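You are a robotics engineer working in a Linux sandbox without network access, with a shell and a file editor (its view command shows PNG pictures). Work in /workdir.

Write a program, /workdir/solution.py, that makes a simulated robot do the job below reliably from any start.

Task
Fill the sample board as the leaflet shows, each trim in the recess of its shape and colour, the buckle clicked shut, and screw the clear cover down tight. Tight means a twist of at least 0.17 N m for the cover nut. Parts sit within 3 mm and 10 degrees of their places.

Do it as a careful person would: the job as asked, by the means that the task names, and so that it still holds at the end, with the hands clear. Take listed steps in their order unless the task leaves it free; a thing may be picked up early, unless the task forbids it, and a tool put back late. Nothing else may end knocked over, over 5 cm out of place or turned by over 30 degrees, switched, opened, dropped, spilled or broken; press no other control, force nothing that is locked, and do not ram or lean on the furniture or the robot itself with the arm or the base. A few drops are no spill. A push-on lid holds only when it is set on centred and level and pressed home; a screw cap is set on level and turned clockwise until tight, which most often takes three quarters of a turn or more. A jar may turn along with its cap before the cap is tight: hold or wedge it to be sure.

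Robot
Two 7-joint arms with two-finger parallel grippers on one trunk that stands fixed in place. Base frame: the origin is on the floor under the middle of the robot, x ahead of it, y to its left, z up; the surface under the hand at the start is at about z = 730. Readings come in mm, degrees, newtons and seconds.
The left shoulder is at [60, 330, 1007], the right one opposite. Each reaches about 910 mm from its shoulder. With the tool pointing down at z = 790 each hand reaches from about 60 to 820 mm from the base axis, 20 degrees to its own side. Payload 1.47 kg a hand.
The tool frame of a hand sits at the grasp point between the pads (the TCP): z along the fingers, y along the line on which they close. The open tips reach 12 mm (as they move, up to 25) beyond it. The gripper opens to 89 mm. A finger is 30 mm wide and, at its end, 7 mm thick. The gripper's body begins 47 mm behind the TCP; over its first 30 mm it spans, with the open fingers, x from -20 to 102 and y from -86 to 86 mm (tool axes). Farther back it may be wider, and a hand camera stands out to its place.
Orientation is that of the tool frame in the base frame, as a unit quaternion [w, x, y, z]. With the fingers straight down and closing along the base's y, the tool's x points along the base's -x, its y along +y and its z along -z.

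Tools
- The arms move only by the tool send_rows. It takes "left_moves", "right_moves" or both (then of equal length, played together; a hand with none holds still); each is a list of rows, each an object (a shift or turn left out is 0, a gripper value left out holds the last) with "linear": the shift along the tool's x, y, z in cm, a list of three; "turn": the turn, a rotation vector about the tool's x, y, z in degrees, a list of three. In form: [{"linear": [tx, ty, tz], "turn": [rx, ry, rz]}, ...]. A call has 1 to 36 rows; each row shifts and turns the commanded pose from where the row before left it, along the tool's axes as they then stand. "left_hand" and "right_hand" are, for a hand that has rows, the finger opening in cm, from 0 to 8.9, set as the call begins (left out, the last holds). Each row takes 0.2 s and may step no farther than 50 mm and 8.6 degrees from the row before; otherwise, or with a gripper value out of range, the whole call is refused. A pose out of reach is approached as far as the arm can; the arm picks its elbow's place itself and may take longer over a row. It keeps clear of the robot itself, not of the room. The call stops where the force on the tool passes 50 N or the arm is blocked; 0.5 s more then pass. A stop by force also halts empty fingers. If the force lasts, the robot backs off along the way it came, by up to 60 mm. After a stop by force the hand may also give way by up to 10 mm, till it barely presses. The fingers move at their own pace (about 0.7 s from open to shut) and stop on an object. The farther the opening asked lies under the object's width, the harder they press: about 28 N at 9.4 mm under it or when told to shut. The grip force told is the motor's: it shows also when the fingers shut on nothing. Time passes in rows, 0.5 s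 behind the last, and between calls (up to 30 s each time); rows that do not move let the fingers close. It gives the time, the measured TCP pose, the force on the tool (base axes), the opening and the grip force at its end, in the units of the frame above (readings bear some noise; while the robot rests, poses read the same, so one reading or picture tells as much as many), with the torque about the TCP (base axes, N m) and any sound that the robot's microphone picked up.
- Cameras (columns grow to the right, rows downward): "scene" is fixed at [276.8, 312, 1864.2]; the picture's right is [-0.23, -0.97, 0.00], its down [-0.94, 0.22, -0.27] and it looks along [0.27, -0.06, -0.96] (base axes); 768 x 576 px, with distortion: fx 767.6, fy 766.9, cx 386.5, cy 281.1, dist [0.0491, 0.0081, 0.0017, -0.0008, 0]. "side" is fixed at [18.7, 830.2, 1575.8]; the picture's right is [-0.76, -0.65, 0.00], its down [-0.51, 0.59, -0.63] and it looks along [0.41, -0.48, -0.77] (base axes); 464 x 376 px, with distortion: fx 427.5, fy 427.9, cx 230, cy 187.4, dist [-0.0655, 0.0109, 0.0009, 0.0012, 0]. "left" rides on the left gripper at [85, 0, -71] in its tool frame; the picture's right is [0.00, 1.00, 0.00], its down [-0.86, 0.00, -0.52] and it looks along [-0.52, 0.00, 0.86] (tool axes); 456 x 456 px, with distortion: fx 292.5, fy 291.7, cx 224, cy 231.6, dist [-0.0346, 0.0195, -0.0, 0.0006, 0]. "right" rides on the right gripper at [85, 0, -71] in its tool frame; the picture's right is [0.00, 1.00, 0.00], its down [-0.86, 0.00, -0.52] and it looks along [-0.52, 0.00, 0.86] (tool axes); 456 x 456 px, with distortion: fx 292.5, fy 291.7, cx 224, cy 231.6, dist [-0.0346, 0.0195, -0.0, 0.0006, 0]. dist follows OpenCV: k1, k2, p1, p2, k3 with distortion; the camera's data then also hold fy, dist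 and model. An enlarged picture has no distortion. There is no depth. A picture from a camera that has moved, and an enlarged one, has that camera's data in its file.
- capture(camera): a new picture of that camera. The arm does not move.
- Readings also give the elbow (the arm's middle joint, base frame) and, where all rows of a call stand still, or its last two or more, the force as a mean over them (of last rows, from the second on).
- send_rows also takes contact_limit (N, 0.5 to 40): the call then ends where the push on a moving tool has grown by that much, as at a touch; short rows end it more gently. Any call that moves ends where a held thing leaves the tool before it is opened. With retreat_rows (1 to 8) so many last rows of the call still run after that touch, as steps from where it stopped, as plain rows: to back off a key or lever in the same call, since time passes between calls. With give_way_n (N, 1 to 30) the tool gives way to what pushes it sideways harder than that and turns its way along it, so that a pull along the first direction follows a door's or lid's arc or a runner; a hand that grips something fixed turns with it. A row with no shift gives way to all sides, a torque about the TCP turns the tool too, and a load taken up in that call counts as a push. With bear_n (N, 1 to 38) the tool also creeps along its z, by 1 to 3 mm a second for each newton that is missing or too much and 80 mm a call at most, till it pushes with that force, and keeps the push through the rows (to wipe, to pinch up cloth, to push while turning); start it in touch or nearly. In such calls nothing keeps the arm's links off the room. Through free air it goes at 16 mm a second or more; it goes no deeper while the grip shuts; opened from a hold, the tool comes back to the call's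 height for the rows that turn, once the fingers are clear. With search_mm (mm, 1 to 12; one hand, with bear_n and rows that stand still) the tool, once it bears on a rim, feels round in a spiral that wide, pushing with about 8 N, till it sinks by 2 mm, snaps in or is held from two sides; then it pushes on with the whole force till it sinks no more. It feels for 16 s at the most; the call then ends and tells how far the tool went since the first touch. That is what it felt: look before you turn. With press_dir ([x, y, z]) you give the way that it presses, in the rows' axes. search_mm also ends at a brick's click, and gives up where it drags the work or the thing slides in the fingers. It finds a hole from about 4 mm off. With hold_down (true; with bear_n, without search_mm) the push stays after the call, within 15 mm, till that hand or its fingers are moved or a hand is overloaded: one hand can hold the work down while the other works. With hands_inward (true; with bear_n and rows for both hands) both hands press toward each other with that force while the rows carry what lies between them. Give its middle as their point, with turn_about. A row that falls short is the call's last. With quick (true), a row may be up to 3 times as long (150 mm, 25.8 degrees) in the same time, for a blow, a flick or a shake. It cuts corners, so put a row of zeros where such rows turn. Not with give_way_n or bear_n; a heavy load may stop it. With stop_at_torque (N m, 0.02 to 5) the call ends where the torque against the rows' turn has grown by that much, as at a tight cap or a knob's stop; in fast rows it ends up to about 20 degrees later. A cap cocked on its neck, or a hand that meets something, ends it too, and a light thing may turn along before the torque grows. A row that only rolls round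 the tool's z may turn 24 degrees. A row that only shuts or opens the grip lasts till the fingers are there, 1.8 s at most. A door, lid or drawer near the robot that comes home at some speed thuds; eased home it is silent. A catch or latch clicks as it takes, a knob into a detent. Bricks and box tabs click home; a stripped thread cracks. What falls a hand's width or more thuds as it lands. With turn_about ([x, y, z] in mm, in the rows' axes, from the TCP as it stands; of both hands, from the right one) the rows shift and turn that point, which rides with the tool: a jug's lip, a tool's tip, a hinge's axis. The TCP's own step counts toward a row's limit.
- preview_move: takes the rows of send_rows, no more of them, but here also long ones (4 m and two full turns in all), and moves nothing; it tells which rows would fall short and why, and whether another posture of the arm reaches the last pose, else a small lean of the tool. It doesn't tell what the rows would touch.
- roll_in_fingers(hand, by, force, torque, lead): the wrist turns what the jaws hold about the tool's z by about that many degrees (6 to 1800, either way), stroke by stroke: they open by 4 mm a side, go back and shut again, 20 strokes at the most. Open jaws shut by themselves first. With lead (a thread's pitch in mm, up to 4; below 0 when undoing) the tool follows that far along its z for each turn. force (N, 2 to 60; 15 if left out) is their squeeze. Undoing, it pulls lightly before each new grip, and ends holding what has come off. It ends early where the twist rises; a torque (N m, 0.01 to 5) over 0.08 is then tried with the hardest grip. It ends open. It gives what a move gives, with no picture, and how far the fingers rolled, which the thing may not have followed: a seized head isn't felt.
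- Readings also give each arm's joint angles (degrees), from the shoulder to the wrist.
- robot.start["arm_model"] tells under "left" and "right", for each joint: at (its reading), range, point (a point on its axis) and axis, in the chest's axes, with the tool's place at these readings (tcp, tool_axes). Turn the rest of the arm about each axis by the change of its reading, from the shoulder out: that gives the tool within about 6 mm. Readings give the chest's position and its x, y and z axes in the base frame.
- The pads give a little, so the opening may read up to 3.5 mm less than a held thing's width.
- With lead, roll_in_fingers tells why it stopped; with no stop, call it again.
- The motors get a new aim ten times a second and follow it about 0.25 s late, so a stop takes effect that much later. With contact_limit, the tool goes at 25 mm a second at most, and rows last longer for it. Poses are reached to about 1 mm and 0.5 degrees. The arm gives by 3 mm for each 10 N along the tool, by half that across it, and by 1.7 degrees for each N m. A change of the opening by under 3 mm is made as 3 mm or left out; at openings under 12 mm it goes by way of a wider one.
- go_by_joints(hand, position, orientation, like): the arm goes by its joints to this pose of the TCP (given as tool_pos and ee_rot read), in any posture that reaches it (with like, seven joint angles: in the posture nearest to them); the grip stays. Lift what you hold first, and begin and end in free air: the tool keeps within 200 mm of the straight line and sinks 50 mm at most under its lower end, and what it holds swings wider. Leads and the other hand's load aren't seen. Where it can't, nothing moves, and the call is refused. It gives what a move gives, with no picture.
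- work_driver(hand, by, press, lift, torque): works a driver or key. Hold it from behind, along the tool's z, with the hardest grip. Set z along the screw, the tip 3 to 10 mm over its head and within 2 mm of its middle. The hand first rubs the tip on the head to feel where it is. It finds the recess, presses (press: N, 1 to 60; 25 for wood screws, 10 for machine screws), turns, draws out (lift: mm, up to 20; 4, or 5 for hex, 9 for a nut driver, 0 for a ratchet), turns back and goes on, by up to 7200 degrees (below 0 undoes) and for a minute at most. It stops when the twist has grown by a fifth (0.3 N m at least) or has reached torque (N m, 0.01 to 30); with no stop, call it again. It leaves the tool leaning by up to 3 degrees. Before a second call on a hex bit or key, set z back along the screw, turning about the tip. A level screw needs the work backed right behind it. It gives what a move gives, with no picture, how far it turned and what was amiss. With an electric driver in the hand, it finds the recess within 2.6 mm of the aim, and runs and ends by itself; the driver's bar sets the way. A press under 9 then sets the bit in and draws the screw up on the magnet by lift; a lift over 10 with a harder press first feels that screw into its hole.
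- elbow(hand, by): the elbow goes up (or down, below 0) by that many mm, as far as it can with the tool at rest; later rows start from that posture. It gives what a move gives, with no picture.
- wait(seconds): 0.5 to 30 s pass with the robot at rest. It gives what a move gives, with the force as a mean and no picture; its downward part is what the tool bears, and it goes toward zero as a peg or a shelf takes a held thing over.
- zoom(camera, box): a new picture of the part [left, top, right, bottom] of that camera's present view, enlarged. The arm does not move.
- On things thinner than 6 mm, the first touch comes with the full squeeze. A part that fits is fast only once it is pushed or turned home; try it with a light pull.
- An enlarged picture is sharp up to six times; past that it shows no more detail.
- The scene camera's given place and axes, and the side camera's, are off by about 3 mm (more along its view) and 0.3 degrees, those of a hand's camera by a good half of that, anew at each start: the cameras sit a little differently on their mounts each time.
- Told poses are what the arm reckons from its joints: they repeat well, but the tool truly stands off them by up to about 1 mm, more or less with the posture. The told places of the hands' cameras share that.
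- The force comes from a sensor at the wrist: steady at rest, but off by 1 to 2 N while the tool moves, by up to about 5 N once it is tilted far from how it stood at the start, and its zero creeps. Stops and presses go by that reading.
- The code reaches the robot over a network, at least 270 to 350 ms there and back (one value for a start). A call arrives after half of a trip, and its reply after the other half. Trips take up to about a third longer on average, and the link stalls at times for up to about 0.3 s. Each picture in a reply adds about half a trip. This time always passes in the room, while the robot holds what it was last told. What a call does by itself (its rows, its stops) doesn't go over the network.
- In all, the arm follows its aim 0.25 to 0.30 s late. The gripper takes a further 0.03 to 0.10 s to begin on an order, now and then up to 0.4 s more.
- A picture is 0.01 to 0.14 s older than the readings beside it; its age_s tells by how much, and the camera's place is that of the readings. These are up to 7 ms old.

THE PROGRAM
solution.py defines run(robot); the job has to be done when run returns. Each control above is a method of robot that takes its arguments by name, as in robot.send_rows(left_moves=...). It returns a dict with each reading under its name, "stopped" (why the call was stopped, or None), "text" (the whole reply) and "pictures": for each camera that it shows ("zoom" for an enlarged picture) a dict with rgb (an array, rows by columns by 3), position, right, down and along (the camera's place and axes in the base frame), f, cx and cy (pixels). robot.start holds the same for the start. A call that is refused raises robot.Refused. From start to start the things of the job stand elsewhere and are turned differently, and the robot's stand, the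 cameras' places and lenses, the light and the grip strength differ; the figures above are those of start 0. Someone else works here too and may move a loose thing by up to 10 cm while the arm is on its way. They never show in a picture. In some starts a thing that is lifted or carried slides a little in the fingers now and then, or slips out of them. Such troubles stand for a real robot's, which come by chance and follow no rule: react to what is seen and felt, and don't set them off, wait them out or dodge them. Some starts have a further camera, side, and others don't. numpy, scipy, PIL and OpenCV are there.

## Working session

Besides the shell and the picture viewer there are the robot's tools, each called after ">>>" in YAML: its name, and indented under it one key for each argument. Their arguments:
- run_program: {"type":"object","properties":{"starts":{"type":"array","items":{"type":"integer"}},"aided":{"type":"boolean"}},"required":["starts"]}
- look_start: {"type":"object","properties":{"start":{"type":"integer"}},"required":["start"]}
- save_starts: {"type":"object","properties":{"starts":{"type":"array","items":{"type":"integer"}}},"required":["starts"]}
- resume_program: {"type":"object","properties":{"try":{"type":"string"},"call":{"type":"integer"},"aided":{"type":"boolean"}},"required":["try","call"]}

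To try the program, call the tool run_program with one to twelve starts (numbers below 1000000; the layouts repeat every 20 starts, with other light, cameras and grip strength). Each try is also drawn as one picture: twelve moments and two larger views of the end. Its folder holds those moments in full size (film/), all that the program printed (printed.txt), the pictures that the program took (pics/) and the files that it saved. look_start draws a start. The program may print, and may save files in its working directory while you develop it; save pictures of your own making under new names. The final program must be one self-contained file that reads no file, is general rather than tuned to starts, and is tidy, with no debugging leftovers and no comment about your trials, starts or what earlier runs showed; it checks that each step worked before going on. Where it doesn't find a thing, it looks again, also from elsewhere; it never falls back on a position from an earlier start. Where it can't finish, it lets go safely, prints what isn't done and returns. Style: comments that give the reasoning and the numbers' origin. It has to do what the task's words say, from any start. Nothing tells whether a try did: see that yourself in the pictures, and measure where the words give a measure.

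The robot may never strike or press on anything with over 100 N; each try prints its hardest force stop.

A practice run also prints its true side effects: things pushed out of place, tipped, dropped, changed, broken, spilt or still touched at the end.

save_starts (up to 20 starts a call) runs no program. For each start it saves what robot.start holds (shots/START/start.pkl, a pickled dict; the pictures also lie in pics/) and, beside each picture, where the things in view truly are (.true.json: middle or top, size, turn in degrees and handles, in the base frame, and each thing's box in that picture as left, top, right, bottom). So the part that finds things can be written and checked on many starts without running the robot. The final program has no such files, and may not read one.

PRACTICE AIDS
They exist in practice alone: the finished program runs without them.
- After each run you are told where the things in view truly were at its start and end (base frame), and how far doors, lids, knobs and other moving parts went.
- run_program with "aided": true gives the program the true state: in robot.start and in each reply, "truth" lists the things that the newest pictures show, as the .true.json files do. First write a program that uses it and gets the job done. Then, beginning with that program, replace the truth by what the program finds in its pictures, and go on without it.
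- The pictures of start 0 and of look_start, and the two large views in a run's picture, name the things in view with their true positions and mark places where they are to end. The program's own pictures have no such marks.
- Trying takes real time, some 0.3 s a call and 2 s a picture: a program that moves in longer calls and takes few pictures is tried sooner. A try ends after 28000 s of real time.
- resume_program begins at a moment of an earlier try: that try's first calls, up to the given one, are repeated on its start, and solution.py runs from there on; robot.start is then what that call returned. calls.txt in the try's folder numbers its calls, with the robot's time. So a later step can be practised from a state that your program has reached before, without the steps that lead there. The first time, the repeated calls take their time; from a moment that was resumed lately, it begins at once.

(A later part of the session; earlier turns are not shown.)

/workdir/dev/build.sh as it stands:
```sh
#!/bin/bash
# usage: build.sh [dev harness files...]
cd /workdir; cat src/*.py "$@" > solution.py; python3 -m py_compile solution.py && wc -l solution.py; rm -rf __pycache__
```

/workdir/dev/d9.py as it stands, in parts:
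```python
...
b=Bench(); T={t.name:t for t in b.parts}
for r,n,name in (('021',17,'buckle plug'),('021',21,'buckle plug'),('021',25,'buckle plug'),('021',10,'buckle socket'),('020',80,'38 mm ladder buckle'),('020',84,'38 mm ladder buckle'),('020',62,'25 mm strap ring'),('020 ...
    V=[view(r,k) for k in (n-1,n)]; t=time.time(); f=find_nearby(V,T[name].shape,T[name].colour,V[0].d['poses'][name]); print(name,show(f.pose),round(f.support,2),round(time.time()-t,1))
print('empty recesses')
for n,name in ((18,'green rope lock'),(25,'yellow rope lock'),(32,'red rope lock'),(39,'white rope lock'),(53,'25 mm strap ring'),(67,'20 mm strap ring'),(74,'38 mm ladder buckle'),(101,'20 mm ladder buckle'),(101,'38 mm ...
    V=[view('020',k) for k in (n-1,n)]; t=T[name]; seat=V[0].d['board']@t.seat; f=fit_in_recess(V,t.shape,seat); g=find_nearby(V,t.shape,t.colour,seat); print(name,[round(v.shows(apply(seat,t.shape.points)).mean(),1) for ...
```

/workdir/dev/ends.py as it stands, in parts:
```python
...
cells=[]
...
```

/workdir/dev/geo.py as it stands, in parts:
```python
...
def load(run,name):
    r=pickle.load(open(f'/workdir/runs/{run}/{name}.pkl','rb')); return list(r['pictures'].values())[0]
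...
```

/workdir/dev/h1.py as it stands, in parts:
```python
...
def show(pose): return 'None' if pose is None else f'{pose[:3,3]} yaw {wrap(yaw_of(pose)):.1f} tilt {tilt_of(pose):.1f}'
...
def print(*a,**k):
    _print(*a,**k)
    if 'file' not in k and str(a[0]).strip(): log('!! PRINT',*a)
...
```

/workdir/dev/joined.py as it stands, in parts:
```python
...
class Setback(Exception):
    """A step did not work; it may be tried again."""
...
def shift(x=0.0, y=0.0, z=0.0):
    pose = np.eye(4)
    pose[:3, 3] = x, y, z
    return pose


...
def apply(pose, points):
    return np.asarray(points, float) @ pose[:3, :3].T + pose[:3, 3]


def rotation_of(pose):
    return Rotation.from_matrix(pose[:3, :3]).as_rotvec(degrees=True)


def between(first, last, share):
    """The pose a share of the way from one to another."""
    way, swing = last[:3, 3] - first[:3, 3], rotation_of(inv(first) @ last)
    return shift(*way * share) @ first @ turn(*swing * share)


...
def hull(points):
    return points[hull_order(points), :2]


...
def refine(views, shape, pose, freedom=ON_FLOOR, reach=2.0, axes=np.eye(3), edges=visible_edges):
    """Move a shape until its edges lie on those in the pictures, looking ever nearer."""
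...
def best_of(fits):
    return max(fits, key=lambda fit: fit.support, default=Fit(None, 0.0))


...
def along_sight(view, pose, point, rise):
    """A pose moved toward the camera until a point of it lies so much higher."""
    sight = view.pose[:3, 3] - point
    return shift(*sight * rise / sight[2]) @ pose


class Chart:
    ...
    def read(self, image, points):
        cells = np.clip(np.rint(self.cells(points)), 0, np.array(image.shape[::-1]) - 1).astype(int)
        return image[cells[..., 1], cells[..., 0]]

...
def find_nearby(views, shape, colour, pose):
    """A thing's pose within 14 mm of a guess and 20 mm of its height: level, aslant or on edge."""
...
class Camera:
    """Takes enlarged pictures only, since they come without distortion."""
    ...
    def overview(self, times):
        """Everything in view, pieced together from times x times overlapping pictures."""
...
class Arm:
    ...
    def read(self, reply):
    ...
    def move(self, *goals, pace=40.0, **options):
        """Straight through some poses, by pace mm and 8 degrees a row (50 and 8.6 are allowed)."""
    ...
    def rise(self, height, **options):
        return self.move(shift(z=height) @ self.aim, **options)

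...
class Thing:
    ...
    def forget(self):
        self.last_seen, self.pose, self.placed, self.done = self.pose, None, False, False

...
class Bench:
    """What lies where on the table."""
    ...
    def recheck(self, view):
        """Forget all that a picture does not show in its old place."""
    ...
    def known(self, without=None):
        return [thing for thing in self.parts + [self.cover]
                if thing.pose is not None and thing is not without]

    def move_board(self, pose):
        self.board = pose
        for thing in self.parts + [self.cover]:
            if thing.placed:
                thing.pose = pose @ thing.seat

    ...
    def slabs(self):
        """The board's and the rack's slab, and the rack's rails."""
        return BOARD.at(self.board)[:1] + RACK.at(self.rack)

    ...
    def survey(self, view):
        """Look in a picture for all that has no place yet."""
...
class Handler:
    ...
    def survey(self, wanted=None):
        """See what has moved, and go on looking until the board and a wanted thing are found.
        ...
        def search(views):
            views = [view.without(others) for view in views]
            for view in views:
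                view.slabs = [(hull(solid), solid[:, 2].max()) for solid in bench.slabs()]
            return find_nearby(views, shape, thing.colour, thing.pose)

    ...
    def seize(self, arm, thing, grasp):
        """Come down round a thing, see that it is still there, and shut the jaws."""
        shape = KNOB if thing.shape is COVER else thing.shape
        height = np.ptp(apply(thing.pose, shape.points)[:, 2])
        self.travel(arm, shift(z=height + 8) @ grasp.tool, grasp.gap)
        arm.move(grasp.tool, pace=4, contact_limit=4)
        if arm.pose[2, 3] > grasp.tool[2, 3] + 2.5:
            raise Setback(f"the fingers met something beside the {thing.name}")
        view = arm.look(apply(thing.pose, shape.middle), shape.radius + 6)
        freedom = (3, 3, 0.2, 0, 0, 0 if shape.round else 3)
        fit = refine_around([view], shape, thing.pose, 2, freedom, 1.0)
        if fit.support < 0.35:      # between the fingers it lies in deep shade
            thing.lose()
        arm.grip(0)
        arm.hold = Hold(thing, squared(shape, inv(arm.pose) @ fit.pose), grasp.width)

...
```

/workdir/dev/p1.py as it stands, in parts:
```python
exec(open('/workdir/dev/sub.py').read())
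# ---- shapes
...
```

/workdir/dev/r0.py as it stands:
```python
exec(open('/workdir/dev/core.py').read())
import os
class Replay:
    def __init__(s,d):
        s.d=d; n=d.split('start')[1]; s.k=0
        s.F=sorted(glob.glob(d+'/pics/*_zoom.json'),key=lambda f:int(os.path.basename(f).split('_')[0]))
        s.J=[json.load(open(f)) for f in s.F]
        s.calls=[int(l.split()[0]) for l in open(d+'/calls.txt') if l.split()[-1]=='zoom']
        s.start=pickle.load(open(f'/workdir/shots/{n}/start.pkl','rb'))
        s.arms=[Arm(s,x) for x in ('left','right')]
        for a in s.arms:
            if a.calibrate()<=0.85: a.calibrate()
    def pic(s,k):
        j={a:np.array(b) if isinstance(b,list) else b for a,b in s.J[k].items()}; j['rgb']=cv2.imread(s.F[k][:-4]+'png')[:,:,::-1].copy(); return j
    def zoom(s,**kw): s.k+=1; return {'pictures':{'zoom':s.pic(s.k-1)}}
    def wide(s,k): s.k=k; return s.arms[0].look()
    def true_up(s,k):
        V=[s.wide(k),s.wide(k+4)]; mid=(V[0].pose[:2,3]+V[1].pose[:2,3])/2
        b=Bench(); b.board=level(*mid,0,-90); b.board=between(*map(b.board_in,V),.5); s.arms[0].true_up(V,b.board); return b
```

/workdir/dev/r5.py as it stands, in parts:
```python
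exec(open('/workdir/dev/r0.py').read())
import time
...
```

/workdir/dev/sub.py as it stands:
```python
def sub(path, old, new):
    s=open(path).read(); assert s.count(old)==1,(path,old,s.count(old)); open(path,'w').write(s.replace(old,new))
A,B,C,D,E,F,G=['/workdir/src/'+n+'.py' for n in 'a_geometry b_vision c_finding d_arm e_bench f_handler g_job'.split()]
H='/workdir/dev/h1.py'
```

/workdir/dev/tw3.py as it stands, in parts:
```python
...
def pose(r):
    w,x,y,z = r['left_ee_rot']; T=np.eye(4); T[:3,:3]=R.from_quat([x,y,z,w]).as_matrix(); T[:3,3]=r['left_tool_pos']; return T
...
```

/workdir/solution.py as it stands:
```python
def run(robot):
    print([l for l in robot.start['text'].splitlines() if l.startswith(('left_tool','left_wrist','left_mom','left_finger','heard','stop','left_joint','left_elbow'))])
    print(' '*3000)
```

```bash
cd /workdir && head -1 runs/090_start171/printed.txt; sed -n 260,521p src/e_bench.py; grep -n -i "rail\|RACK_TOP" src/a_geometry.py; grep -n -A14 "def strap_ring\|def d_ring\|def ring" src/a_geometry.py
```

```text
['left_tool_pos: [465.8, -211.6, 778.0]', 'left_wrist_force: [0.3, -0.5, 0.4]', 'left_moment: [0.08, 0.03, -0.01]', 'left_finger_gap: 40.5', 'left_joint angles: [65.3, 55.7, -19.9, 67.3, 18.9, 59.9, 132.9]', 'left_elbow: [189.1, 92.2, 1131.0]']


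# ---------------------------------------------------------------- planning

# The tool's pose, what the jaws span and how wide they open for it.  A "square" grasp is fit
# for seating a thing, a "swing" for standing it up, and a "rough" one only for moving it.
Grasp = namedtuple("Grasp", "tool width gap kind")
Carry = namedtuple("Carry", "arm thing grasp goal")     # goal: the pose in which it is put down

SWING = 75      # near enough to a quarter turn for a toggle or nut to rock upright by itself
ROUGH_COST = 3  # the cheapest grasp is tried first; a plain square one costs 0


def overturned(thing):
    return thing.shape.round and tilt_of(thing.pose) > 45


def astride(thing, heading, free, lean=0.0, slide=0.0):
    """The tool astride a thing, leaving so much of its foot free, and what the jaws span."""
    tool = level(*apply(thing.pose, thing.shape.handle)[:2], 0, heading) @ DOWN
    sides = apply(inv(tool), thing.points)[:, 1]
    width = round(np.ptp(sides), 1)
    tips = tip_reach(width)
    # A leaning pad holds by its lower corner, whose middle moves out by 0.38 mm a degree.
    tool = tool @ turn(y=-lean) @ shift(-0.38 * lean - slide, sides.min() + width / 2, -tips)
    corners = apply(tool, box((-14, 14), (0,), (tips,)))
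    return shift(z=thing.floor + free - corners[:, 2].min()) @ tool, width


def square_grasps(thing):
    """Upright and across an axis, as (cost, tool, width, kind)."""
    shape = thing.shape
    angles = range(0, 360, 15 if shape.round else 180 if shape is PLUG else 90)
    for angle, slide in itertools.product(angles if tilt_of(thing.pose) < 8 else (), (0, 7, -7)):
        tool, width = astride(thing, yaw_of(thing.pose) + angle, shape.free, 0, slide)
        yield abs(slide) / 5 + (angle % 180 > 0 and not shape.round), tool, width, "square"


def swing_grasps(thing):
    """The foot must stand 7 mm out beside the fingers, to touch down first after the swing."""
    if overturned(thing):
        on_its_head = tilt_of(thing.pose) >= 135
        for heading in range(0, 360, 15) if on_its_head else [bearing(-thing.pose[:3, 2])]:
            foot = apply(inv(astride(thing, heading, 1.5, 5)[0]), thing.points)[:, 0].min()
            yield -10, *astride(thing, heading, 1.5, 5, -FINGER_HALF - 7 - foot), "swing"


def rough_grasps(thing, walls):
    """From any side, also along walls; the more askew the jaws close, the less they are liked."""
    wobbles = [(0, 0, 0), (4, 0, 0), (-4, 0, 0), (0, 0, 4), (0, 0, -4)]
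    across = np.transpose([turn(*wobble)[1, :3] for wobble in wobbles])
    first = bearing(thing.pose[:3, 2]) if tilt_of(thing.pose) > 30 else yaw_of(thing.pose)
    along_walls = np.add.outer(walls, (0, 90, 180, 270)).ravel()
    free = max(thing.shape.free - 6, 1.5)
    for heading in np.r_[first + np.arange(0, 360, 15), along_walls]:
        widths = np.ptp(apply(turn(z=-heading), thing.points) @ across, axis=0)
        askew = (1 - widths.min() / widths[0]) / np.radians(4)
        for lean, slide in itertools.product((0, 15, -15, 30, -30), (0, 6, -6, 11, -11)):
            cost = ROUGH_COST + 15 * askew + abs(lean) / 5 + abs(slide) / 4
            yield cost, *astride(thing, heading, free, lean, slide), "rough"


def width_lost(thing, tool, width):
    """How much less the jaws would span, were the fingers 2.3 mm and 3.8 mm shorter and narrower.

    Their pads end 1.4 mm before their tips, and the rest allows for errors.
    """
    x, y, z = apply(inv(tool) @ thing.pose, thing.shape.skin).T
    depth = np.minimum(tip_reach(width) - z, FINGER_HALF + 1 - abs(x))
    if depth.max() <= 2.3:
        return width, width
    spans = [np.ptp(y[depth > least]) if depth.max() > least else 0 for least in (-1, 2.3, 3.8)]
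    return spans[0] - spans[1], spans[0] - spans[2]


def squared(shape, held):
    """A thing's pose in the tool's frame once the jaws have shut.

    They centre it, and align it if it is under 18 degrees askew.
    """
    axis = held[:3, 2 if shape.round else np.argmax(abs(held[1, :3]))]
    wanted = axis * ((1, 0, 1) if shape.round else (0, 1, 0))
    if norm(wanted) > 0.95:
        middle, swing = apply(held, shape.handle), np.degrees(np.cross(axis, wanted))
        held = shift(*middle) @ turn(*swing) @ shift(*-middle) @ held
    sides = apply(held, shape.points)[:, 1]
    return shift(y=-(sides.min() + sides.max()) / 2) @ held


def stance_for(thing, grasp, held):
    """How a thing is set down at the origin: as nearly upright as the hand can bring it."""
    pose = turn(z=-yaw_of(grasp.tool)) @ grasp.tool @ turn(y=SWING * (grasp.kind == "swing")) @ held
    if not overturned(thing):
        # The last 15 degrees it settles by itself; the hand leans by 35 at most.
        axis = np.cross(pose[:3, 2], (0, 0, 1))
        pose = turn(*axis / (norm(axis) + 1e-9) * np.clip(tilt_of(pose) - 15, 0, 35)) @ pose
    x, y, _ = apply(pose, thing.shape.middle)
    return shift(-x, -y, -apply(pose, thing.shape.points)[:, 2].min()) @ pose


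class Planner:
    """Chooses the next carry.  One arm, the fitter, works on the board; the other only fetches."""

    def __init__(self, bench, fitter, helper):
        self.bench, self.fitter, self.arms = bench, fitter, (fitter, helper)

    def next_carry(self, thing, goal, seen_closely):
        """The carry that takes a thing to its goal, or else one that prepares for it.

        First what lies on it or astray on the board is moved; if it cannot go directly, it is
        put down where it can be taken better; and failing that, its neighbours make room.
        """
        def distance(other):
            return norm(other.middle - thing.middle)

        bench = self.bench
        loose = [other for other in bench.known(thing) if other in bench.parts and not other.placed]
        loose.sort(key=distance)
        in_the_way = [other for other in loose if bench.over_board(other.middle)
                      or (other.overlaps(thing) and other.top > thing.top)]
        # Seated trims come last, and only those within a finger's width; a shut buckle stays.
        seated = [trim for trim in bench.trims if trim.placed and trim is not bench.socket
                  and distance(trim) < trim.shape.width / 2 + thing.shape.radius + FINGER_HALF]
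        neighbours = [other for other in loose if distance(other) < 80]
        neighbours += sorted(seated, key=lambda trim: distance(trim) - trim.top)
        direct = self.direct(thing, goal) if len(thing.failed) < 3 else ()
        plans = itertools.chain(*map(self.aside, in_the_way), direct, self.aside(thing),
                                *map(self.aside, neighbours if seen_closely else ()))
        return next(plans, None) or self.mere_look(thing)

    def with_room(self, thing, ways):
        """The grasps that still hold once they are raised clear of all else, the plainest first."""
        heights, ways, found = self.bench.heights(thing), list(ways), []
        # In tighter places the jaws open less and keep a smaller margin, at a cost.
        for tightness, margin, play in ((0, 7, 12), (1, 4, 10), (3, 2, 6)):
            widened = widen(heights, margin)
            for cost, tool, width, kind in ways:
                gaps = width + play, width + (2 * margin - 4)
                hand = np.vstack([hand_points(round(gap)) for gap in gaps])
                rise = max(0.3 - self.bench.headroom(widened, apply(tool, hand)), 0)
                if rise > thing.top - thing.floor or thing.has_failed(tool):
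                    continue
                tool = shift(z=rise) @ tool
                surely_lost, maybe_lost = width_lost(thing, tool, width)
                if maybe_lost >= 1.5:
                    cost, kind = max(cost, ROUGH_COST), "rough"
                if surely_lost < 2.5:
                    found.append((cost + tightness + rise + min(maybe_lost, 8),
                                  Grasp(tool, width, width + play, kind)))
        return [grasp for _, grasp in sorted(found, key=lambda entry: entry[0])]

    def can_let_go(self, arm, tool, grasp, heights):
        """Finger tips may come down on the board; the trim then falls the last 3 mm."""
        hand = apply(tool, hand_points(grasp.width + RELEASE))
        return self.bench.headroom(heights, hand) > -3.5 and arm.reaches(tool)

    def direct(self, thing, goal):
        """Carries to the goal itself.  A round thing looks the same when turned half round."""
        heights = widen(self.bench.heights(thing), 2)
        for grasp in self.with_room(thing, square_grasps(thing)):
            if grasp.kind == "square" and self.fitter.reaches(grasp.tool):
                held = squared(thing.shape, inv(grasp.tool) @ thing.pose)
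                for end in [goal, goal @ turn(z=180)] if thing.shape.round else [goal]:
                    if self.can_let_go(self.fitter, end @ inv(held), grasp, heights):
                        yield Carry(self.fitter, thing, grasp, end)

    def aside(self, thing):
        """Carries to a free spot from which the fitter can take the thing as it likes."""
        bench = self.bench
        heights = widen(bench.heights(thing), 8)
        spots = list(filter(self.fitter.has_handy, bench.free_spots(thing)))
        ways = itertools.chain(swing_grasps(thing), square_grasps(thing),
                               rough_grasps(thing, [yaw_of(bench.board), yaw_of(bench.rack)]))
        # After a grasp that came to nothing, the other arm has the first turn.
        arms = self.arms[::-1] if len(thing.failed) % 2 else self.arms
        for grasp, arm in itertools.product(self.with_room(thing, ways), arms):
            if not arm.reaches(grasp.tool):
                continue
            held = squared(thing.shape, inv(grasp.tool) @ thing.pose)
            stance = stance_for(thing, grasp, held)
            for spot, roll in itertools.product(list(filter(arm.has_handy, spots))[:40],
                                                (135, 225, 90, 270, 180)):
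                end = level(*spot, 0, bearing(spot - arm.linkage.shoulder) + roll) @ stance
                if self.can_let_go(arm, end @ inv(held), grasp, heights):
                    yield Carry(arm, thing, grasp, end)

    def mere_look(self, thing):
        """A stand-in for a carry, without a goal: it only brings a hand's camera over the thing."""
        for lean, arm in itertools.product((0, 20, -20), self.arms):
            tool = arm.over(thing.pose, 30) @ turn(y=lean)
            if arm.reaches(tool):
                return Carry(arm, thing, Grasp(tool, 0, 60, None), None)
        return thing.lose("is out of reach")


def cheapest_lanes(costs):
    """A lane for each station, from the middle one back to it, changing by three at the most.

    The costs come by station and lane.  Lanes lie half as far apart as stations.
    """
    lanes = np.arange(costs.shape[1])
    middle, changes = len(lanes) // 2, abs(lanes[:, None] - lanes)
    lengths = np.where(changes <= 3, np.hypot(1, changes / 2), np.inf)
    totals, ways = np.where(lanes == middle, 0, np.inf), lanes[:, None]
    for before, after in zip(costs, costs[1:]):
        onward = totals + lengths * np.maximum(before, after[:, None])
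        totals, ways = onward.min(1), np.c_[ways[onward.argmin(1)], lanes]
    return ways[middle]


class Passage:
    """Finds a hand's way across the bench, keeping 12 mm beside all that it does not pass over."""

    def __init__(self, bench, arm, gap):
        self.bench, self.arm = bench, arm
        self.ground = bench.heights(arm.hold and arm.hold.thing)
        self.heights = widen(self.ground, 12)
        self.load = [apply(arm.hold.pose, arm.hold.thing.shape.points)] if arm.hold else []
        self.outline = np.vstack([hand_points(round(arm.gap)), hand_points(round(gap)), *self.load])

    def headroom(self, tool):
        return self.bench.headroom(self.heights, apply(tool, self.outline))

    def profile(self, route):
        """For each pose, the tool's least height on the stretches before and behind it."""
        def least_height(first, last):
            poses = (between(first, last, share) for share in np.linspace(0, 1, 5))
            return max(pose[2, 3] - self.headroom(pose) for pose in poses)

        heights = list(map(least_height, route, route[1:]))
        return np.maximum(heights[:1] + heights, heights + heights[-1:])

    def high_route(self, goal):
        """The direct way, raised where it has under 12 mm to spare, with the dips bridged."""
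        route = self.arm.route(goal, 70)
        needs = self.profile(route) + 12
        arch = np.minimum(np.maximum.accumulate(needs), np.maximum.accumulate(needs[::-1])[::-1])
        return [shift(z=max(z - pose[2, 3], 0)) @ pose for pose, z in zip(route, arch)]

    def low_route(self, goal, spare=8.0):
        """The way on which a part would fall least: close over the ground, round rack and posts.

        From a height or off an edge it would turn over or roll, perhaps off the table.
        """
        def risk(tool, aside):
            spot, load = tool[:2, 3], apply(tool, *self.load)
            # A detour stays in easy reach and 80 mm from the table's edge.
            if aside and not (arm.has_handy(spot) and chart.read(inland, spot) > 80):
                return np.inf
            foot = load[:, 2].min() - self.headroom(tool) + spare
            return (foot - chart.read(self.ground, load).min()) ** 2

        arm, chart, inland = self.arm, self.bench.chart, distance_to(~self.bench.on_table())
        lanes = {aside: arm.route(goal, 22, aside) for aside in range(-132, 133, 11)}
        risks = np.transpose([[risk(tool, aside) for tool in lanes[aside]] for aside in lanes])
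        route = [poses[lane] for poses, lane in zip(zip(*lanes.values()), cheapest_lanes(risks))]
        needs = self.profile(route) + spare
        needs[[0, -1]] = np.maximum(needs[[0, -1]], (arm.aim[2, 3], goal[2, 3]))
        # The arm lags and rounds off corners, so it climbs and sinks on ramps of 30 degrees.
        stations = np.arange(len(route))
        ramps = (needs - 12 * abs(stations[:, None] - stations)).max(1)
        return [shift(z=z - pose[2, 3]) @ pose for pose, z in zip(route, ramps)]
246:# The rings and ladder buckles wait on the two rails of a wooden rack.
247:RACK_TOP, RAIL_TOP, RAILS = 12.0, 19.0, np.array([2.0, -63.0])
248:RACK = Shape([prism(rounded(-115, 115, -90, 90), 0, RACK_TOP)]
249:             + [prism(rounded(-110, 110, y - 7, y + 7), RACK_TOP, RAIL_TOP) for y in RAILS])
192:def strap_ring(strap):
193-    """A half circle on 10 mm of straight side, with a wall of 4.5 mm."""
194-    u, v = strap / 2 + 4.5, strap / 4 + 7.25
195-    hole = rounded(4.5 - u, u - 4.5, 4.5 - v, v - 4.5, 0.3, u - 4.5)
196-    outline = rounded(-u, u, -v, v, 2.5, u)
197-    return Shape([prism(outline, 0, 6)], [at_height(hole, 6), at_height(outline, 6)], free=2.0)
198-
199-
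200-def ladder_buckle(strap):
201-    """A plate 8 mm wider than its strap, with two slots by its square end."""
202-    u, v = strap / 2 + 4, 0.275 * strap + 11
203-    slots = [at_height(rounded(4 - u, u - 4, low - v, high - v, 1.5), 8)
204-             for low, high in ((4.4, 8.6), (12.6, 17.3))]
205-    outline = rounded(-u, u, -v, v, 3, 9)
206-    return Shape([prism(outline, 0, 8)], slots + [at_height(outline, 8)], free=3.2)
```

```bash
cd /workdir && dev/build.sh && cat > dev/r6.py <<'EOF'
exec(open('/workdir/dev/r0.py').read())
r=Replay('/workdir/runs/085_start171'); k0=r.k
scene=Camera(r,'scene'); bench=Bench(); v=scene.overview(3); bench.survey(v)
view=scene.look(bench.board[:3,3],200)
guesses=(shift(*a)@bench.board for a in box((0,-6,6),(0,-6,6),(0,)))
as_told=best_of(refine([view],BOARD,p,(9,9,4,0,0,3),4.0) for p in guesses)
V=[r.wide(r.k),r.wide(r.k)]; bench.move_board(between(*map(bench.board_in,V),.5)); r.arms[0].true_up(V,bench.board)
print(show(bench.board), r.arms[0].camera.error[:3,3], rotation_of(r.arms[0].camera.error))
scene.error=scene.error@inv(view.pose)@bench.board@inv(as_told.pose)@view.pose
for t in bench.known(): t.forget()
v=scene.overview(3); bench.recheck(v); bench.survey(v)
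a=r.arms[0]
def look(call,gap):
    r.k=r.calls.index(call); a.gap=gap; return a.look(np.zeros(3),30)
for name,calls in (('25 mm strap ring',(167,169)),('25 mm strap ring',(167,169,172)),('38 mm strap ring',(142,144)),('20 mm strap ring',(244,246))):
  for t in bench.trims:
    if t.name==name:
        W=[look(c,40) for c in calls]
        for w in W: w.slabs=[(hull(s),s[:,2].max()) for s in bench.slabs()]
        f=find_nearby(W,t.shape,t.colour,t.pose); print(name,show(t.pose),'->',show(f.pose),f.support)
        for z in range(16,24):
            g=along_sight(W[1],f.pose,apply(f.pose,(0,0,6)),z-f.pose[2,3]); g=refine(W,t.shape,g,(3,3,0,0,0,5),1.0); h=refine(W,t.shape,g.pose,(3,3,3,0,0,5),1.0); print('   ',z,show(g.pose),round(g.support,2),show(h.pose),round(h.support,2))
print([t.name for t in bench.trims])
EOF
python3 dev/r6.py
```

```text
2524 solution.py
[414.9  150.12   1.6 ] yaw -90.2 tilt 0.0 [ 0.56  0.46 -1.16] [-0.01  0.07  0.05]
25 mm strap ring [ 465.2  -211.23   19.  ] yaw -91.1 tilt 0.0 -> [ 465.63 -211.12   20.35] yaw -91.2 tilt 0.0 0.8677401509190462
    16 [ 466.06 -213.9    16.  ] yaw -96.2 tilt 0.0 0.31 [ 466.05 -213.88   16.12] yaw -96.7 tilt 0.0 0.31
    17 [ 465.37 -212.43   17.  ] yaw -91.3 tilt 0.0 0.33 [ 465.63 -211.12   20.35] yaw -91.2 tilt 0.0 0.91
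    18 [ 465.47 -212.09   18.  ] yaw -91.3 tilt 0.0 0.41 [ 465.63 -211.12   20.35] yaw -91.2 tilt 0.0 0.91
    19 [ 465.54 -211.66   19.  ] yaw -91.2 tilt 0.0 0.53 [ 465.63 -211.12   20.35] yaw -91.2 tilt 0.0 0.91
    20 [ 465.56 -211.26   20.  ] yaw -91.1 tilt 0.0 0.86 [ 465.63 -211.12   20.35] yaw -91.2 tilt 0.0 0.91
    21 [ 465.85 -210.91   21.  ] yaw -91.0 tilt 0.0 0.73 [ 465.63 -211.12   20.36] yaw -91.2 tilt 0.0 0.91
    22 [ 466.34 -210.63   22.  ] yaw -89.6 tilt 0.0 0.46 [ 465.64 -211.12   20.36] yaw -91.2 tilt 0.0 0.91
    23 [ 465.93 -209.68   23.  ] yaw -91.2 tilt 0.0 0.33 [ 465.64 -211.12   20.36] yaw -91.2 tilt 0.0 0.91
25 mm strap ring [ 465.2  -211.23   19.  ] yaw -91.1 tilt 0.0 -> [ 465.72 -211.02   20.48] yaw -91.2 tilt 0.0 0.853429600991794
    16 [ 465.23 -214.19   16.  ] yaw -91.2 tilt 0.0 0.35 [ 465.72 -211.04   20.45] yaw -91.2 tilt 0.0 0.87
    17 [ 465.36 -213.43   17.  ] yaw -91.2 tilt 0.0 0.38 [ 465.72 -211.04   20.46] yaw -91.2 tilt 0.0 0.87
    18 [ 465.51 -212.58   18.  ] yaw -91.2 tilt 0.0 0.42 [ 465.72 -211.03   20.46] yaw -91.2 tilt 0.0 0.87
    19 [ 465.65 -211.84   19.  ] yaw -91.2 tilt 0.0 0.56 [ 465.72 -211.03   20.47] yaw -91.2 tilt 0.0 0.87
    20 [ 465.67 -211.28   20.  ] yaw -91.1 tilt 0.0 0.78 [ 465.72 -211.03   20.47] yaw -91.2 tilt 0.0 0.87
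    21 [ 465.85 -210.62   21.  ] yaw -91.2 tilt 0.0 0.76 [ 465.72 -211.02   20.47] yaw -91.2 tilt 0.0 0.87
    22 [ 465.89 -209.84   22.  ] yaw -91.2 tilt 0.0 0.44 [ 465.72 -211.02   20.48] yaw -91.2 tilt 0.0 0.87
    23 [ 465.95 -209.04   23.  ] yaw -91.1 tilt 0.0 0.32 [ 465.73 -211.01   20.49] yaw -91.2 tilt 0.0 0.87
38 mm strap ring [ 466.69 -136.16   19.  ] yaw -91.1 tilt 0.0 -> [ 466.99 -136.24   20.37] yaw -91.2 tilt 0.0 0.845242207375352
    16 [ 467.5  -138.89   16.  ] yaw -94.7 tilt 0.0 0.29 [ 467.49 -138.72   16.55] yaw -95.1 tilt 0.0 0.3
    17 [ 466.65 -137.55   17.  ] yaw -91.2 tilt 0.0 0.32 [ 466.99 -136.25   20.36] yaw -91.2 tilt 0.0 0.89
    18 [ 466.77 -137.12   18.  ] yaw -91.2 tilt 0.0 0.38 [ 466.99 -136.24   20.37] yaw -91.2 tilt 0.0 0.89
    19 [ 466.88 -136.75   19.  ] yaw -91.2 tilt 0.0 0.5 [ 466.99 -136.24   20.37] yaw -91.2 tilt 0.0 0.89
    20 [ 466.93 -136.43   20.  ] yaw -91.2 tilt 0.0 0.84 [ 466.99 -136.24   20.38] yaw -91.2 tilt 0.0 0.89
    21 [ 467.2  -136.03   21.  ] yaw -91.1 tilt 0.0 0.71 [ 466.99 -136.24   20.38] yaw -91.2 tilt 0.0 0.89
    22 [ 467.31 -135.64   22.  ] yaw -91.0 tilt 0.0 0.39 [ 467.   -136.24   20.38] yaw -91.2 tilt 0.0 0.89
    23 [ 467.36 -135.16   23.  ] yaw -91.2 tilt 0.0 0.33 [ 467.   -136.24   20.38] yaw -91.2 tilt 0.0 0.89
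20 mm strap ring [467.99 -66.18  19.  ] yaw -90.7 tilt 0.0 -> [468.31 -66.1   20.36] yaw -91.2 tilt 0.0 0.8723886061908458
    16 [468.7  -69.02  16.  ] yaw -96.7 tilt 0.0 0.31 [468.76 -69.51  15.25] yaw -96.4 tilt 0.0 0.32
    17 [468.07 -68.28  17.  ] yaw -91.0 tilt 0.0 0.3 [468.31 -66.1   20.35] yaw -91.1 tilt 0.0 0.92
    18 [468.19 -67.28  18.  ] yaw -91.2 tilt 0.0 0.38 [468.31 -66.1   20.36] yaw -91.1 tilt 0.0 0.92
    19 [468.23 -66.73  19.  ] yaw -91.2 tilt 0.0 0.5 [468.31 -66.1   20.36] yaw -91.1 tilt 0.0 0.92
    20 [468.22 -66.25  20.  ] yaw -91.2 tilt 0.0 0.89 [468.31 -66.1   20.36] yaw -91.1 tilt 0.0 0.92
    21 [468.48 -65.82  21.  ] yaw -91.0 tilt 0.0 0.76 [468.31 -66.1   20.36] yaw -91.1 tilt 0.0 0.92
    22 [468.53 -65.35  22.  ] yaw -91.0 tilt 0.0 0.42 [468.31 -66.1   20.37] yaw -91.1 tilt 0.0 0.92
    23 [468.57 -64.76  23.  ] yaw -91.1 tilt 0.0 0.32 [468.31 -66.1   20.37] yaw -91.2 tilt 0.0 0.92
['blue rope lock', 'green rope lock', 'yellow rope lock', 'red rope lock', 'white rope lock', '38 mm strap ring', '25 mm strap ring', '20 mm strap ring', '38 mm ladder buckle', '25 mm ladder buckle', '20 mm ladder buckle', 'buckle socket', 'pink toggle', 'purple toggle', 'orange toggle']
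```

```bash
cd /workdir && ls runs/*/log.txt | wc -l; ls -d runs/*/log.txt | sed 's/_start.*//' | uniq -c | tail -20; cat $(ls runs/0[3-8]*/log.txt) | grep -E "take .*strap ring" | head -5; python3 - <<'EOF'
import glob,re,numpy as np
R=[]
for f in glob.glob('/workdir/runs/0[3-8]*/log.txt'):
    for l in open(f):
        m=re.search(r'take (\d+) mm strap ring (\w+) square polar \[(.*?)\] gap (\d+) ([\d.]+) ([\d.]+) .* held \[(.*?)\]',l)
        if m:
            p=np.array(m[3].split(),float); h=np.array(m[7].split(),float); w=float(m[5])
            tr=np.interp(w,(0,15,25,35,45,55,70,88.7),(23.9,25,24.8,24.3,23.1,21.6,18.4,12.2))
            R.append((int(m[1]),p[1],h[2]-tr,w-float(m[6]),w))
R=np.array(R); print(len(R),np.percentile(R[:,2],[0,1,5,25,50,75,95,99,100]))
print(np.corrcoef(R[:,1],R[:,2])[0,1])
print(R[R[:,3]>4]); print(np.unique(R[:,4],return_counts=True))
EOF
```

```text
142
      8 runs/024
     12 runs/025
      3 runs/026
      3 runs/027
     12 runs/028
     10 runs/031
     12 runs/032
     12 runs/033
     12 runs/038
     12 runs/044
      1 runs/066
      1 runs/067
      1 runs/068
      1 runs/069
      1 runs/070
      1 runs/071
      1 runs/072
      1 runs/081
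      1 runs/083
      1 runs/084
 218   472  take 38 mm strap ring left square polar [-48. 626.  45. 321.  -0.  -0.] gap 46 33.5 33.2 28.2 N held [ 0.35  0.   26.57] F [ 0.1 -0.7  0.4] sup [0.95] view 60
 237   505  take 25 mm strap ring left square polar [-52. 686.  46. 325.  -0.  -0.] gap 39 27.0 26.8 28.7 N held [ 0.61  0.   26.47] F [-0.2 -0.8  0.7] sup [0.96] view 67
 256   539  take 20 mm strap ring left square polar [-43. 573.  45. 317.  -0.  -0.] gap 36 24.5 24.4 28.3 N held [ 0.37  0.   26.13] F [ 0.  -0.7  0.7] sup [0.97] view 74
 186   418  take 38 mm strap ring left square polar [-34. 659.  46. 304.  -0.  -0.] gap 46 33.5 33.2 24.6 N held [ 0.79  0.   26.4 ] F [-0.5 -0.3  0.8] sup [0.96] view 52
 217   473  take 25 mm strap ring left square polar [-39. 704.  46. 309.  -0.  -0.] gap 39 27.0 26.9 25.0 N held [-0.03  0.   26.41] F [ 0.  -0.1  0.6] sup [0.95] view 59
204 [0.895   1.1106  1.255   1.6925  1.93    2.20625 2.56475 2.9926  3.68   ]
0.06929754334958137
[[ 25.   537.     3.68  27.4   27.4 ]
 [ 20.   624.     2.39  18.6   24.5 ]]
(array([24.5, 24.8, 24.9, 27. , 27.1, 27.3, 27.4, 27.5, 33.5, 33.7, 33.8,
       34. ]), array([60,  1,  1, 64,  2,  2,  1,  1, 65,  2,  4,  1]))
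```

```bash
cd /workdir && grep -B3 -A8 "take 25 mm strap ring" $(ls runs/044*/log.txt | head -1) | cut -c1-220; grep -n "^BOARD_TOP\|^RECESS\|BOARD_TOP," src/a_geometry.py; python3 - <<'EOF'
import glob,re,numpy as np
np.set_printoptions(precision=2,suppress=True,linewidth=200)
R=[]
for f in glob.glob('/workdir/runs/0[3-8]*/log.txt'):
    loc=None; st=None; bz=None
    for l in open(f):
        m=re.search(r' board \[(.*?)\]',l)
        if m and bz is None: bz=float(m[1].split()[2])
        m=re.search(r'locate \d+ mm strap ring \[(.*?)\]',l)
        if m: loc=float(m[1].split()[2])
        m=re.search(r'take (\d+) mm strap ring (\w+) square polar \[(.*?)\] gap (\d+) ([\d.]+) ([\d.]+) .* held \[(.*?)\]',l)
        if m:
            h=np.array(m[7].split(),float); w=float(m[5])
            tr=np.interp(w,(0,15,25,35,45,55,70,88.7),(23.9,25,24.8,24.3,23.1,21.6,18.4,12.2))
            st=[loc-19,h[2]-tr,None,0]; continue
        if st:
            m=re.search(r'  hold \[(.*?)\]',l)
            if m: st[3]+=float(m[1].split()[2])
            m=re.search(r'  lower \[(.*?)\].*F \[(.*?)\]',l)
            if m: st[2]=float(m[1].split()[2])
            if 'SEATED' in l and st[2] is not None and abs(st[0])<4 and abs(st[3])<1: R.append([bz]+st+[st[1]+st[3]+st[2]])
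            if 'SEATED' in l or 'NOT seated' in l or 'SETBACK' in l or 'aside' in l: st=None
R=np.array(R); print(len(R)); print('board z, located-19, tips by camera, stop, slid, tips over floor at stop'); print(R.mean(0),R.std(0),R.min(0),R.max(0)); print(np.corrcoef(R.T))
print(np.polyfit(R[:,1],R[:,5],1),np.polyfit(R[:,0],R[:,5],1))
A=np.c_[R[:,1],R[:,2],np.ones(len(R))]; c=np.linalg.lstsq(A,R[:,3],rcond=None)[0]; print(c,np.std(A@c-R[:,3]))
EOF
```

```text
 175   358   track [ 0.11 -0.42 -0.56] 0.07 sup [0.64] view 53
 175   358 SEATED 38 mm strap ring [ 0.22  0.41 -0.47] yaw 0.3 tilt 0.1  sup [0.78, 0.78] view 53
 179   366  locate 25 mm strap ring [575.16 -65.01  19.62] yaw -88.4 tilt 0.0 moved [-1.13 -0.59  0.62]  sup [0.19, 0.19, 0.89] view 55
 183   372  take 25 mm strap ring left square polar [-37. 649.  46. 309.  -0.  -0.] gap 39 27.0 26.8 24.0 N held [-0.27  0.   26.62] F [0.  0.8 0.1] sup [0.93] view 56
 186   380   track [0.09 0.32 0.35] -0.14 sup [0.74] view 57
 187   380   hold [ 0.12 -0.03 -0.  ] [ 0.05 -0.05 -0.4 ]  sup [0.86] view 58
 189   386   lower [ 0.53 -0.03  2.37] -0.0 F [-0.1  0.7 -0.2]
 192   391   lower [0.23 0.15 0.67] -0.0 F [-0.1  0.8  0.3]
 197   398   track [-0.2  -0.16 -0.12] -0.05 sup [0.64] view 60
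 197   398 SEATED 25 mm strap ring [ 0.74  0.21 -0.45] yaw -0.1 tilt 0.4  sup [0.79, 0.79] view 60
 201   405  locate 20 mm strap ring [571.    79.77  19.18] yaw -88.3 tilt 0.0 moved [-1.17 -1.13  0.18]  sup [0.19, 0.13, 0.19, 0.89] view 62
 205   412  take 20 mm strap ring left square polar [-26. 569.  46. 298.  -0.  -0.] gap 36 24.5 24.4 24.2 N held [-0.22  0.   27.16] F [-0.4  0.9  0. ] sup [0.94] view 63
253:BOARD_HALF, BOARD_TOP, RECESS_DEPTH = np.array([148.0, 107.0]), 15.0, 3.0
149
board z, located-19, tips by camera, stop, slid, tips over floor at stop
[ 0.99  0.41  1.96  0.66 -0.01  2.61] [0.35 0.47 0.41 0.52 0.05 0.28] [-0.02 -0.94  0.89 -0.47 -0.51  1.9 ] [1.72 2.11 3.23 2.21 0.32 3.73]
[[ 1.    0.63  0.02 -0.11 -0.04 -0.17]
 [ 0.63  1.    0.21 -0.28  0.05 -0.2 ]
 [ 0.02  0.21  1.   -0.84 -0.04 -0.1 ]
 [-0.11 -0.28 -0.84  1.   -0.1   0.62]
 [-0.04  0.05 -0.04 -0.1   1.   -0.05]
 [-0.17 -0.2  -0.1   0.62 -0.05  1.  ]]
[-0.12  2.66] [-0.14  2.75]
[-0.12 -1.04  2.73] 0.27841739148023276
```

```bash
cd /workdir && cat > solution.py <<'EOF'
def run(robot):
    def go(z=0,**k):
        r=robot.send_rows(left_moves=[{'linear':[0,0,z/10]}],**k); print(z,k,r['left_tool_pos'],r['left_finger_gap'],r['left_wrist_force'],r['left_ee_rot'],r['stopped'])
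    print(robot.start['left_tool_pos'],robot.start['left_ee_rot'])
    go(); go(); go(.85); go(); go(); go(-.85); go(); go(.85); go(); go(left_hand=0); go(); go(-10)
    print(' '*3000)
EOF
```

```text
(no output)
```

>>> resume_program:
  try: "085_start171"
  call: 171

```text
start 171: the program ran to its end; ended at 360 s after 12 calls; force stops 0; side effects: sb ring1 is still touched; picture: runs/091_start171/film.png
truly, at the start (base frame, mm): sample rope lock middle [228.0, -37.0, 736.0], turned -157.0 degrees; sample rope lock middle [334.0, -82.0, 736.0], turned 1.0 degrees; sample rope lock middle [268.0, 48.0, 736.0], turned 90.0 degrees; sample rope lock middle [313.0, -336.0, 736.0], turned -160.0 degrees; sample rope lock middle [329.0, -149.0, 736.0], turned 121.0 degrees; narrow ladder buckle middle [402.0, -150.0, 753.0], turned -91.0 degrees; medium ladder buckle middle [401.0, -210.0, 753.0], turned -91.0 degrees; wide ladder buckle middle [403.0, -75.0, 753.0], turned -91.0 degrees; narrow strap ring middle [468.0, -66.0, 752.0], turned -91.0 degrees; medium strap ring middle [466.0, -211.0, 752.0], turned -91.0 degrees; wide strap ring middle [467.0, -136.0, 752.0], turned -91.0 degrees; barrel toggle middle [613.0, -213.0, 743.0], turned 149.0 degrees; barrel toggle middle [286.0, -269.0, 743.0], turned -70.0 degrees; barrel toggle middle [590.0, -131.0, 743.0], turned 107.0 degrees; buckle socket middle [215.0, -113.0, 737.0], turned -2.0 degrees; board cover middle [453.0, 517.0, 743.0], turned 164.0 degrees
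truly, at the end (base frame, mm): sample rope lock middle [488.0, 250.0, 748.0], turned -89.0 degrees; sample rope lock middle [488.0, 200.0, 748.0], turned -89.0 degrees; sample rope lock middle [488.0, 150.0, 748.0], turned -90.0 degrees; sample rope lock middle [489.0, 100.0, 748.0], turned -90.0 degrees; sample rope lock middle [488.0, 50.0, 748.0], turned -90.0 degrees; narrow ladder buckle middle [402.0, -150.0, 753.0], turned -91.0 degrees; medium ladder buckle middle [401.0, -210.0, 753.0], turned -91.0 degrees; wide ladder buckle middle [403.0, -75.0, 753.0], turned -91.0 degrees; narrow strap ring middle [468.0, -66.0, 752.0], turned -91.0 degrees; medium strap ring middle [466.0, -210.0, 762.0], turned -91.0 degrees; wide strap ring middle [427.0, 39.0, 745.0], turned -90.0 degrees; barrel toggle middle [613.0, -213.0, 743.0], turned 149.0 degrees; barrel toggle middle [286.0, -269.0, 743.0], turned -70.0 degrees; barrel toggle middle [590.0, -131.0, 743.0], turned 107.0 degrees; buckle socket middle [215.0, -113.0, 737.0], turned -2.0 degrees; board cover middle [453.0, 517.0, 743.0], turned 164.0 degrees
```

```bash
cd /workdir && head -13 runs/091_start171/printed.txt; dev/build.sh
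```

```text
[465.8, -211.6, 778.0] [0.001, 0.715, 0.699, 0.0]
0 {} [465.8, -211.6, 778.0] 40.5 [0.5, -0.5, 0.3] [0.002, 0.715, 0.699, 0.001] None
0 {} [465.7, -211.6, 777.9] 40.5 [0.4, -0.6, 0.3] [0.002, 0.715, 0.699, 0.001] None
0.85 {} [465.9, -211.4, 776.6] 40.5 [0.4, -0.7, 0.1] [0.001, 0.715, 0.699, 0.0] None
0 {} [466.0, -211.4, 776.8] 40.5 [0.4, -0.6, 0.2] [0.002, 0.715, 0.699, 0.001] None
0 {} [465.9, -211.4, 776.8] 40.5 [0.6, -0.7, 0.2] [0.002, 0.715, 0.699, 0.001] None
-0.85 {} [465.9, -211.2, 778.0] 40.5 [0.5, -0.4, 0.0] [0.002, 0.715, 0.699, 0.001] None
0 {} [465.9, -211.2, 777.8] 40.5 [0.6, -0.4, 0.0] [0.002, 0.715, 0.699, 0.001] None
0.85 {} [465.8, -211.4, 776.6] 40.5 [0.3, -0.4, -0.2] [0.001, 0.715, 0.699, 0.0] None
0 {} [465.9, -211.4, 776.8] 40.5 [0.3, -0.3, -0.1] [0.002, 0.715, 0.699, 0.001] None
0 {'left_hand': 0} [465.9, -211.4, 776.8] 26.7 [0.3, -0.4, 0.0] [0.002, 0.715, 0.699, 0.001] None
0 {} [465.9, -211.4, 776.8] 26.7 [0.3, -0.2, 0.0] [0.002, 0.715, 0.699, 0.001] None
-10 {} [465.4, -211.1, 787.0] 26.7 [0.2, -0.4, -0.1] [0.0, 0.715, 0.699, 0.001] None
2524 solution.py
```

```bash
cd /workdir && python3 - <<'EOF'
exec(open('dev/sub.py').read())
sub(F,'''        arm.move(grasp.tool, pace=4, contact_limit=4)
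        if arm.pose[2, 3] > grasp.tool[2, 3] + 2.5:
            raise Setback(f"the fingers met something beside the {thing.name}")
''','''        unhindered = arm.move(grasp.tool, pace=4, contact_limit=4)
        too_high = arm.pose[2, 3] - grasp.tool[2, 3]
        if too_high > 2.5:
            raise Setback(f"the fingers met something beside the {thing.name}")
        if unhindered and abs(too_high) > 0.5:
            arm.rise(-too_high)     # poses are reached to 1 mm, and the pads overlap a ring by 2.6
''')
EOF
dev/build.sh; awk 'length>100' solution.py; cat dev/ends.py
```

```text
2527 solution.py
import glob,json,os,sys,cv2
import numpy as np
def g(im): return (255*(im/255.)**.6).astype(np.uint8)
cells=[]
for d in sorted(glob.glob(f'/workdir/runs/{sys.argv[1]}_start*')):
    F=sorted(glob.glob(d+'/pics/*_zoom.json'),key=lambda f:int(os.path.basename(f).split('_')[0]))
    J=[json.load(open(f)) for f in F]
    def spot(j,z):
        r=np.array(j['along'])+(228-j['cx'])/j['f']*np.array(j['right'])+(228-j['cy'])/j['f']*np.array(j['down'])
        return (np.array(j['position'])+r*(z-j['position'][2])/r[2])[:2]
    near=spot(J[-1],780); mid=near+(96,-137); far=near+(192,-274)
    kf=max(k for k,j in enumerate(J) if j['position'][2]<950 and j['f']>1100 and np.linalg.norm(spot(j,780)-far)<25)
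    kb=max(k for k,j in enumerate(J) if 860<j['position'][2]<910 and np.linalg.norm(spot(j,748)-(mid+(-58,-50)))<22)
    row=[cv2.resize(g(cv2.imread(F[k][:-4]+'png')),(200,200),interpolation=cv2.INTER_AREA) for k in (kb,kf,len(J)-1)]
    f=cv2.imread(sorted(glob.glob(d+'/film/*.png'))[-1]); h,w=f.shape[:2]
    row.append(cv2.resize(g(f[int(.12*h):int(.72*h),int(.25*w):int(.25*w)+int(.6*h)]),(200,200),interpolation=cv2.INTER_AREA))
    row=np.hstack(row); cv2.putText(row,d.split('start')[1],(4,18),0,.6,(0,255,255),2); cells.append(row)
cv2.imwrite('/workdir/dev/v.png',np.vstack([np.hstack(cells[i:i+2]) for i in range(0,len(cells),2)]))
```

```bash
cd /workdir && python3 - <<'EOF'
s=open('dev/ends.py').read()
s=s.replace("    J=[json.load(open(f)) for f in F]\n","    if 'Not done' in open(d+'/printed.txt').read(): continue\n    F=F[:-38]; J=[json.load(open(f)) for f in F]\n")
s=s.replace("cv2.imwrite(","if len(cells)%2: cells.append(cells[0]*0)\ncv2.imwrite(")
open('dev/ends.py','w').write(s)
EOF
python3 dev/ends.py 085
```

```text
(no output)
```

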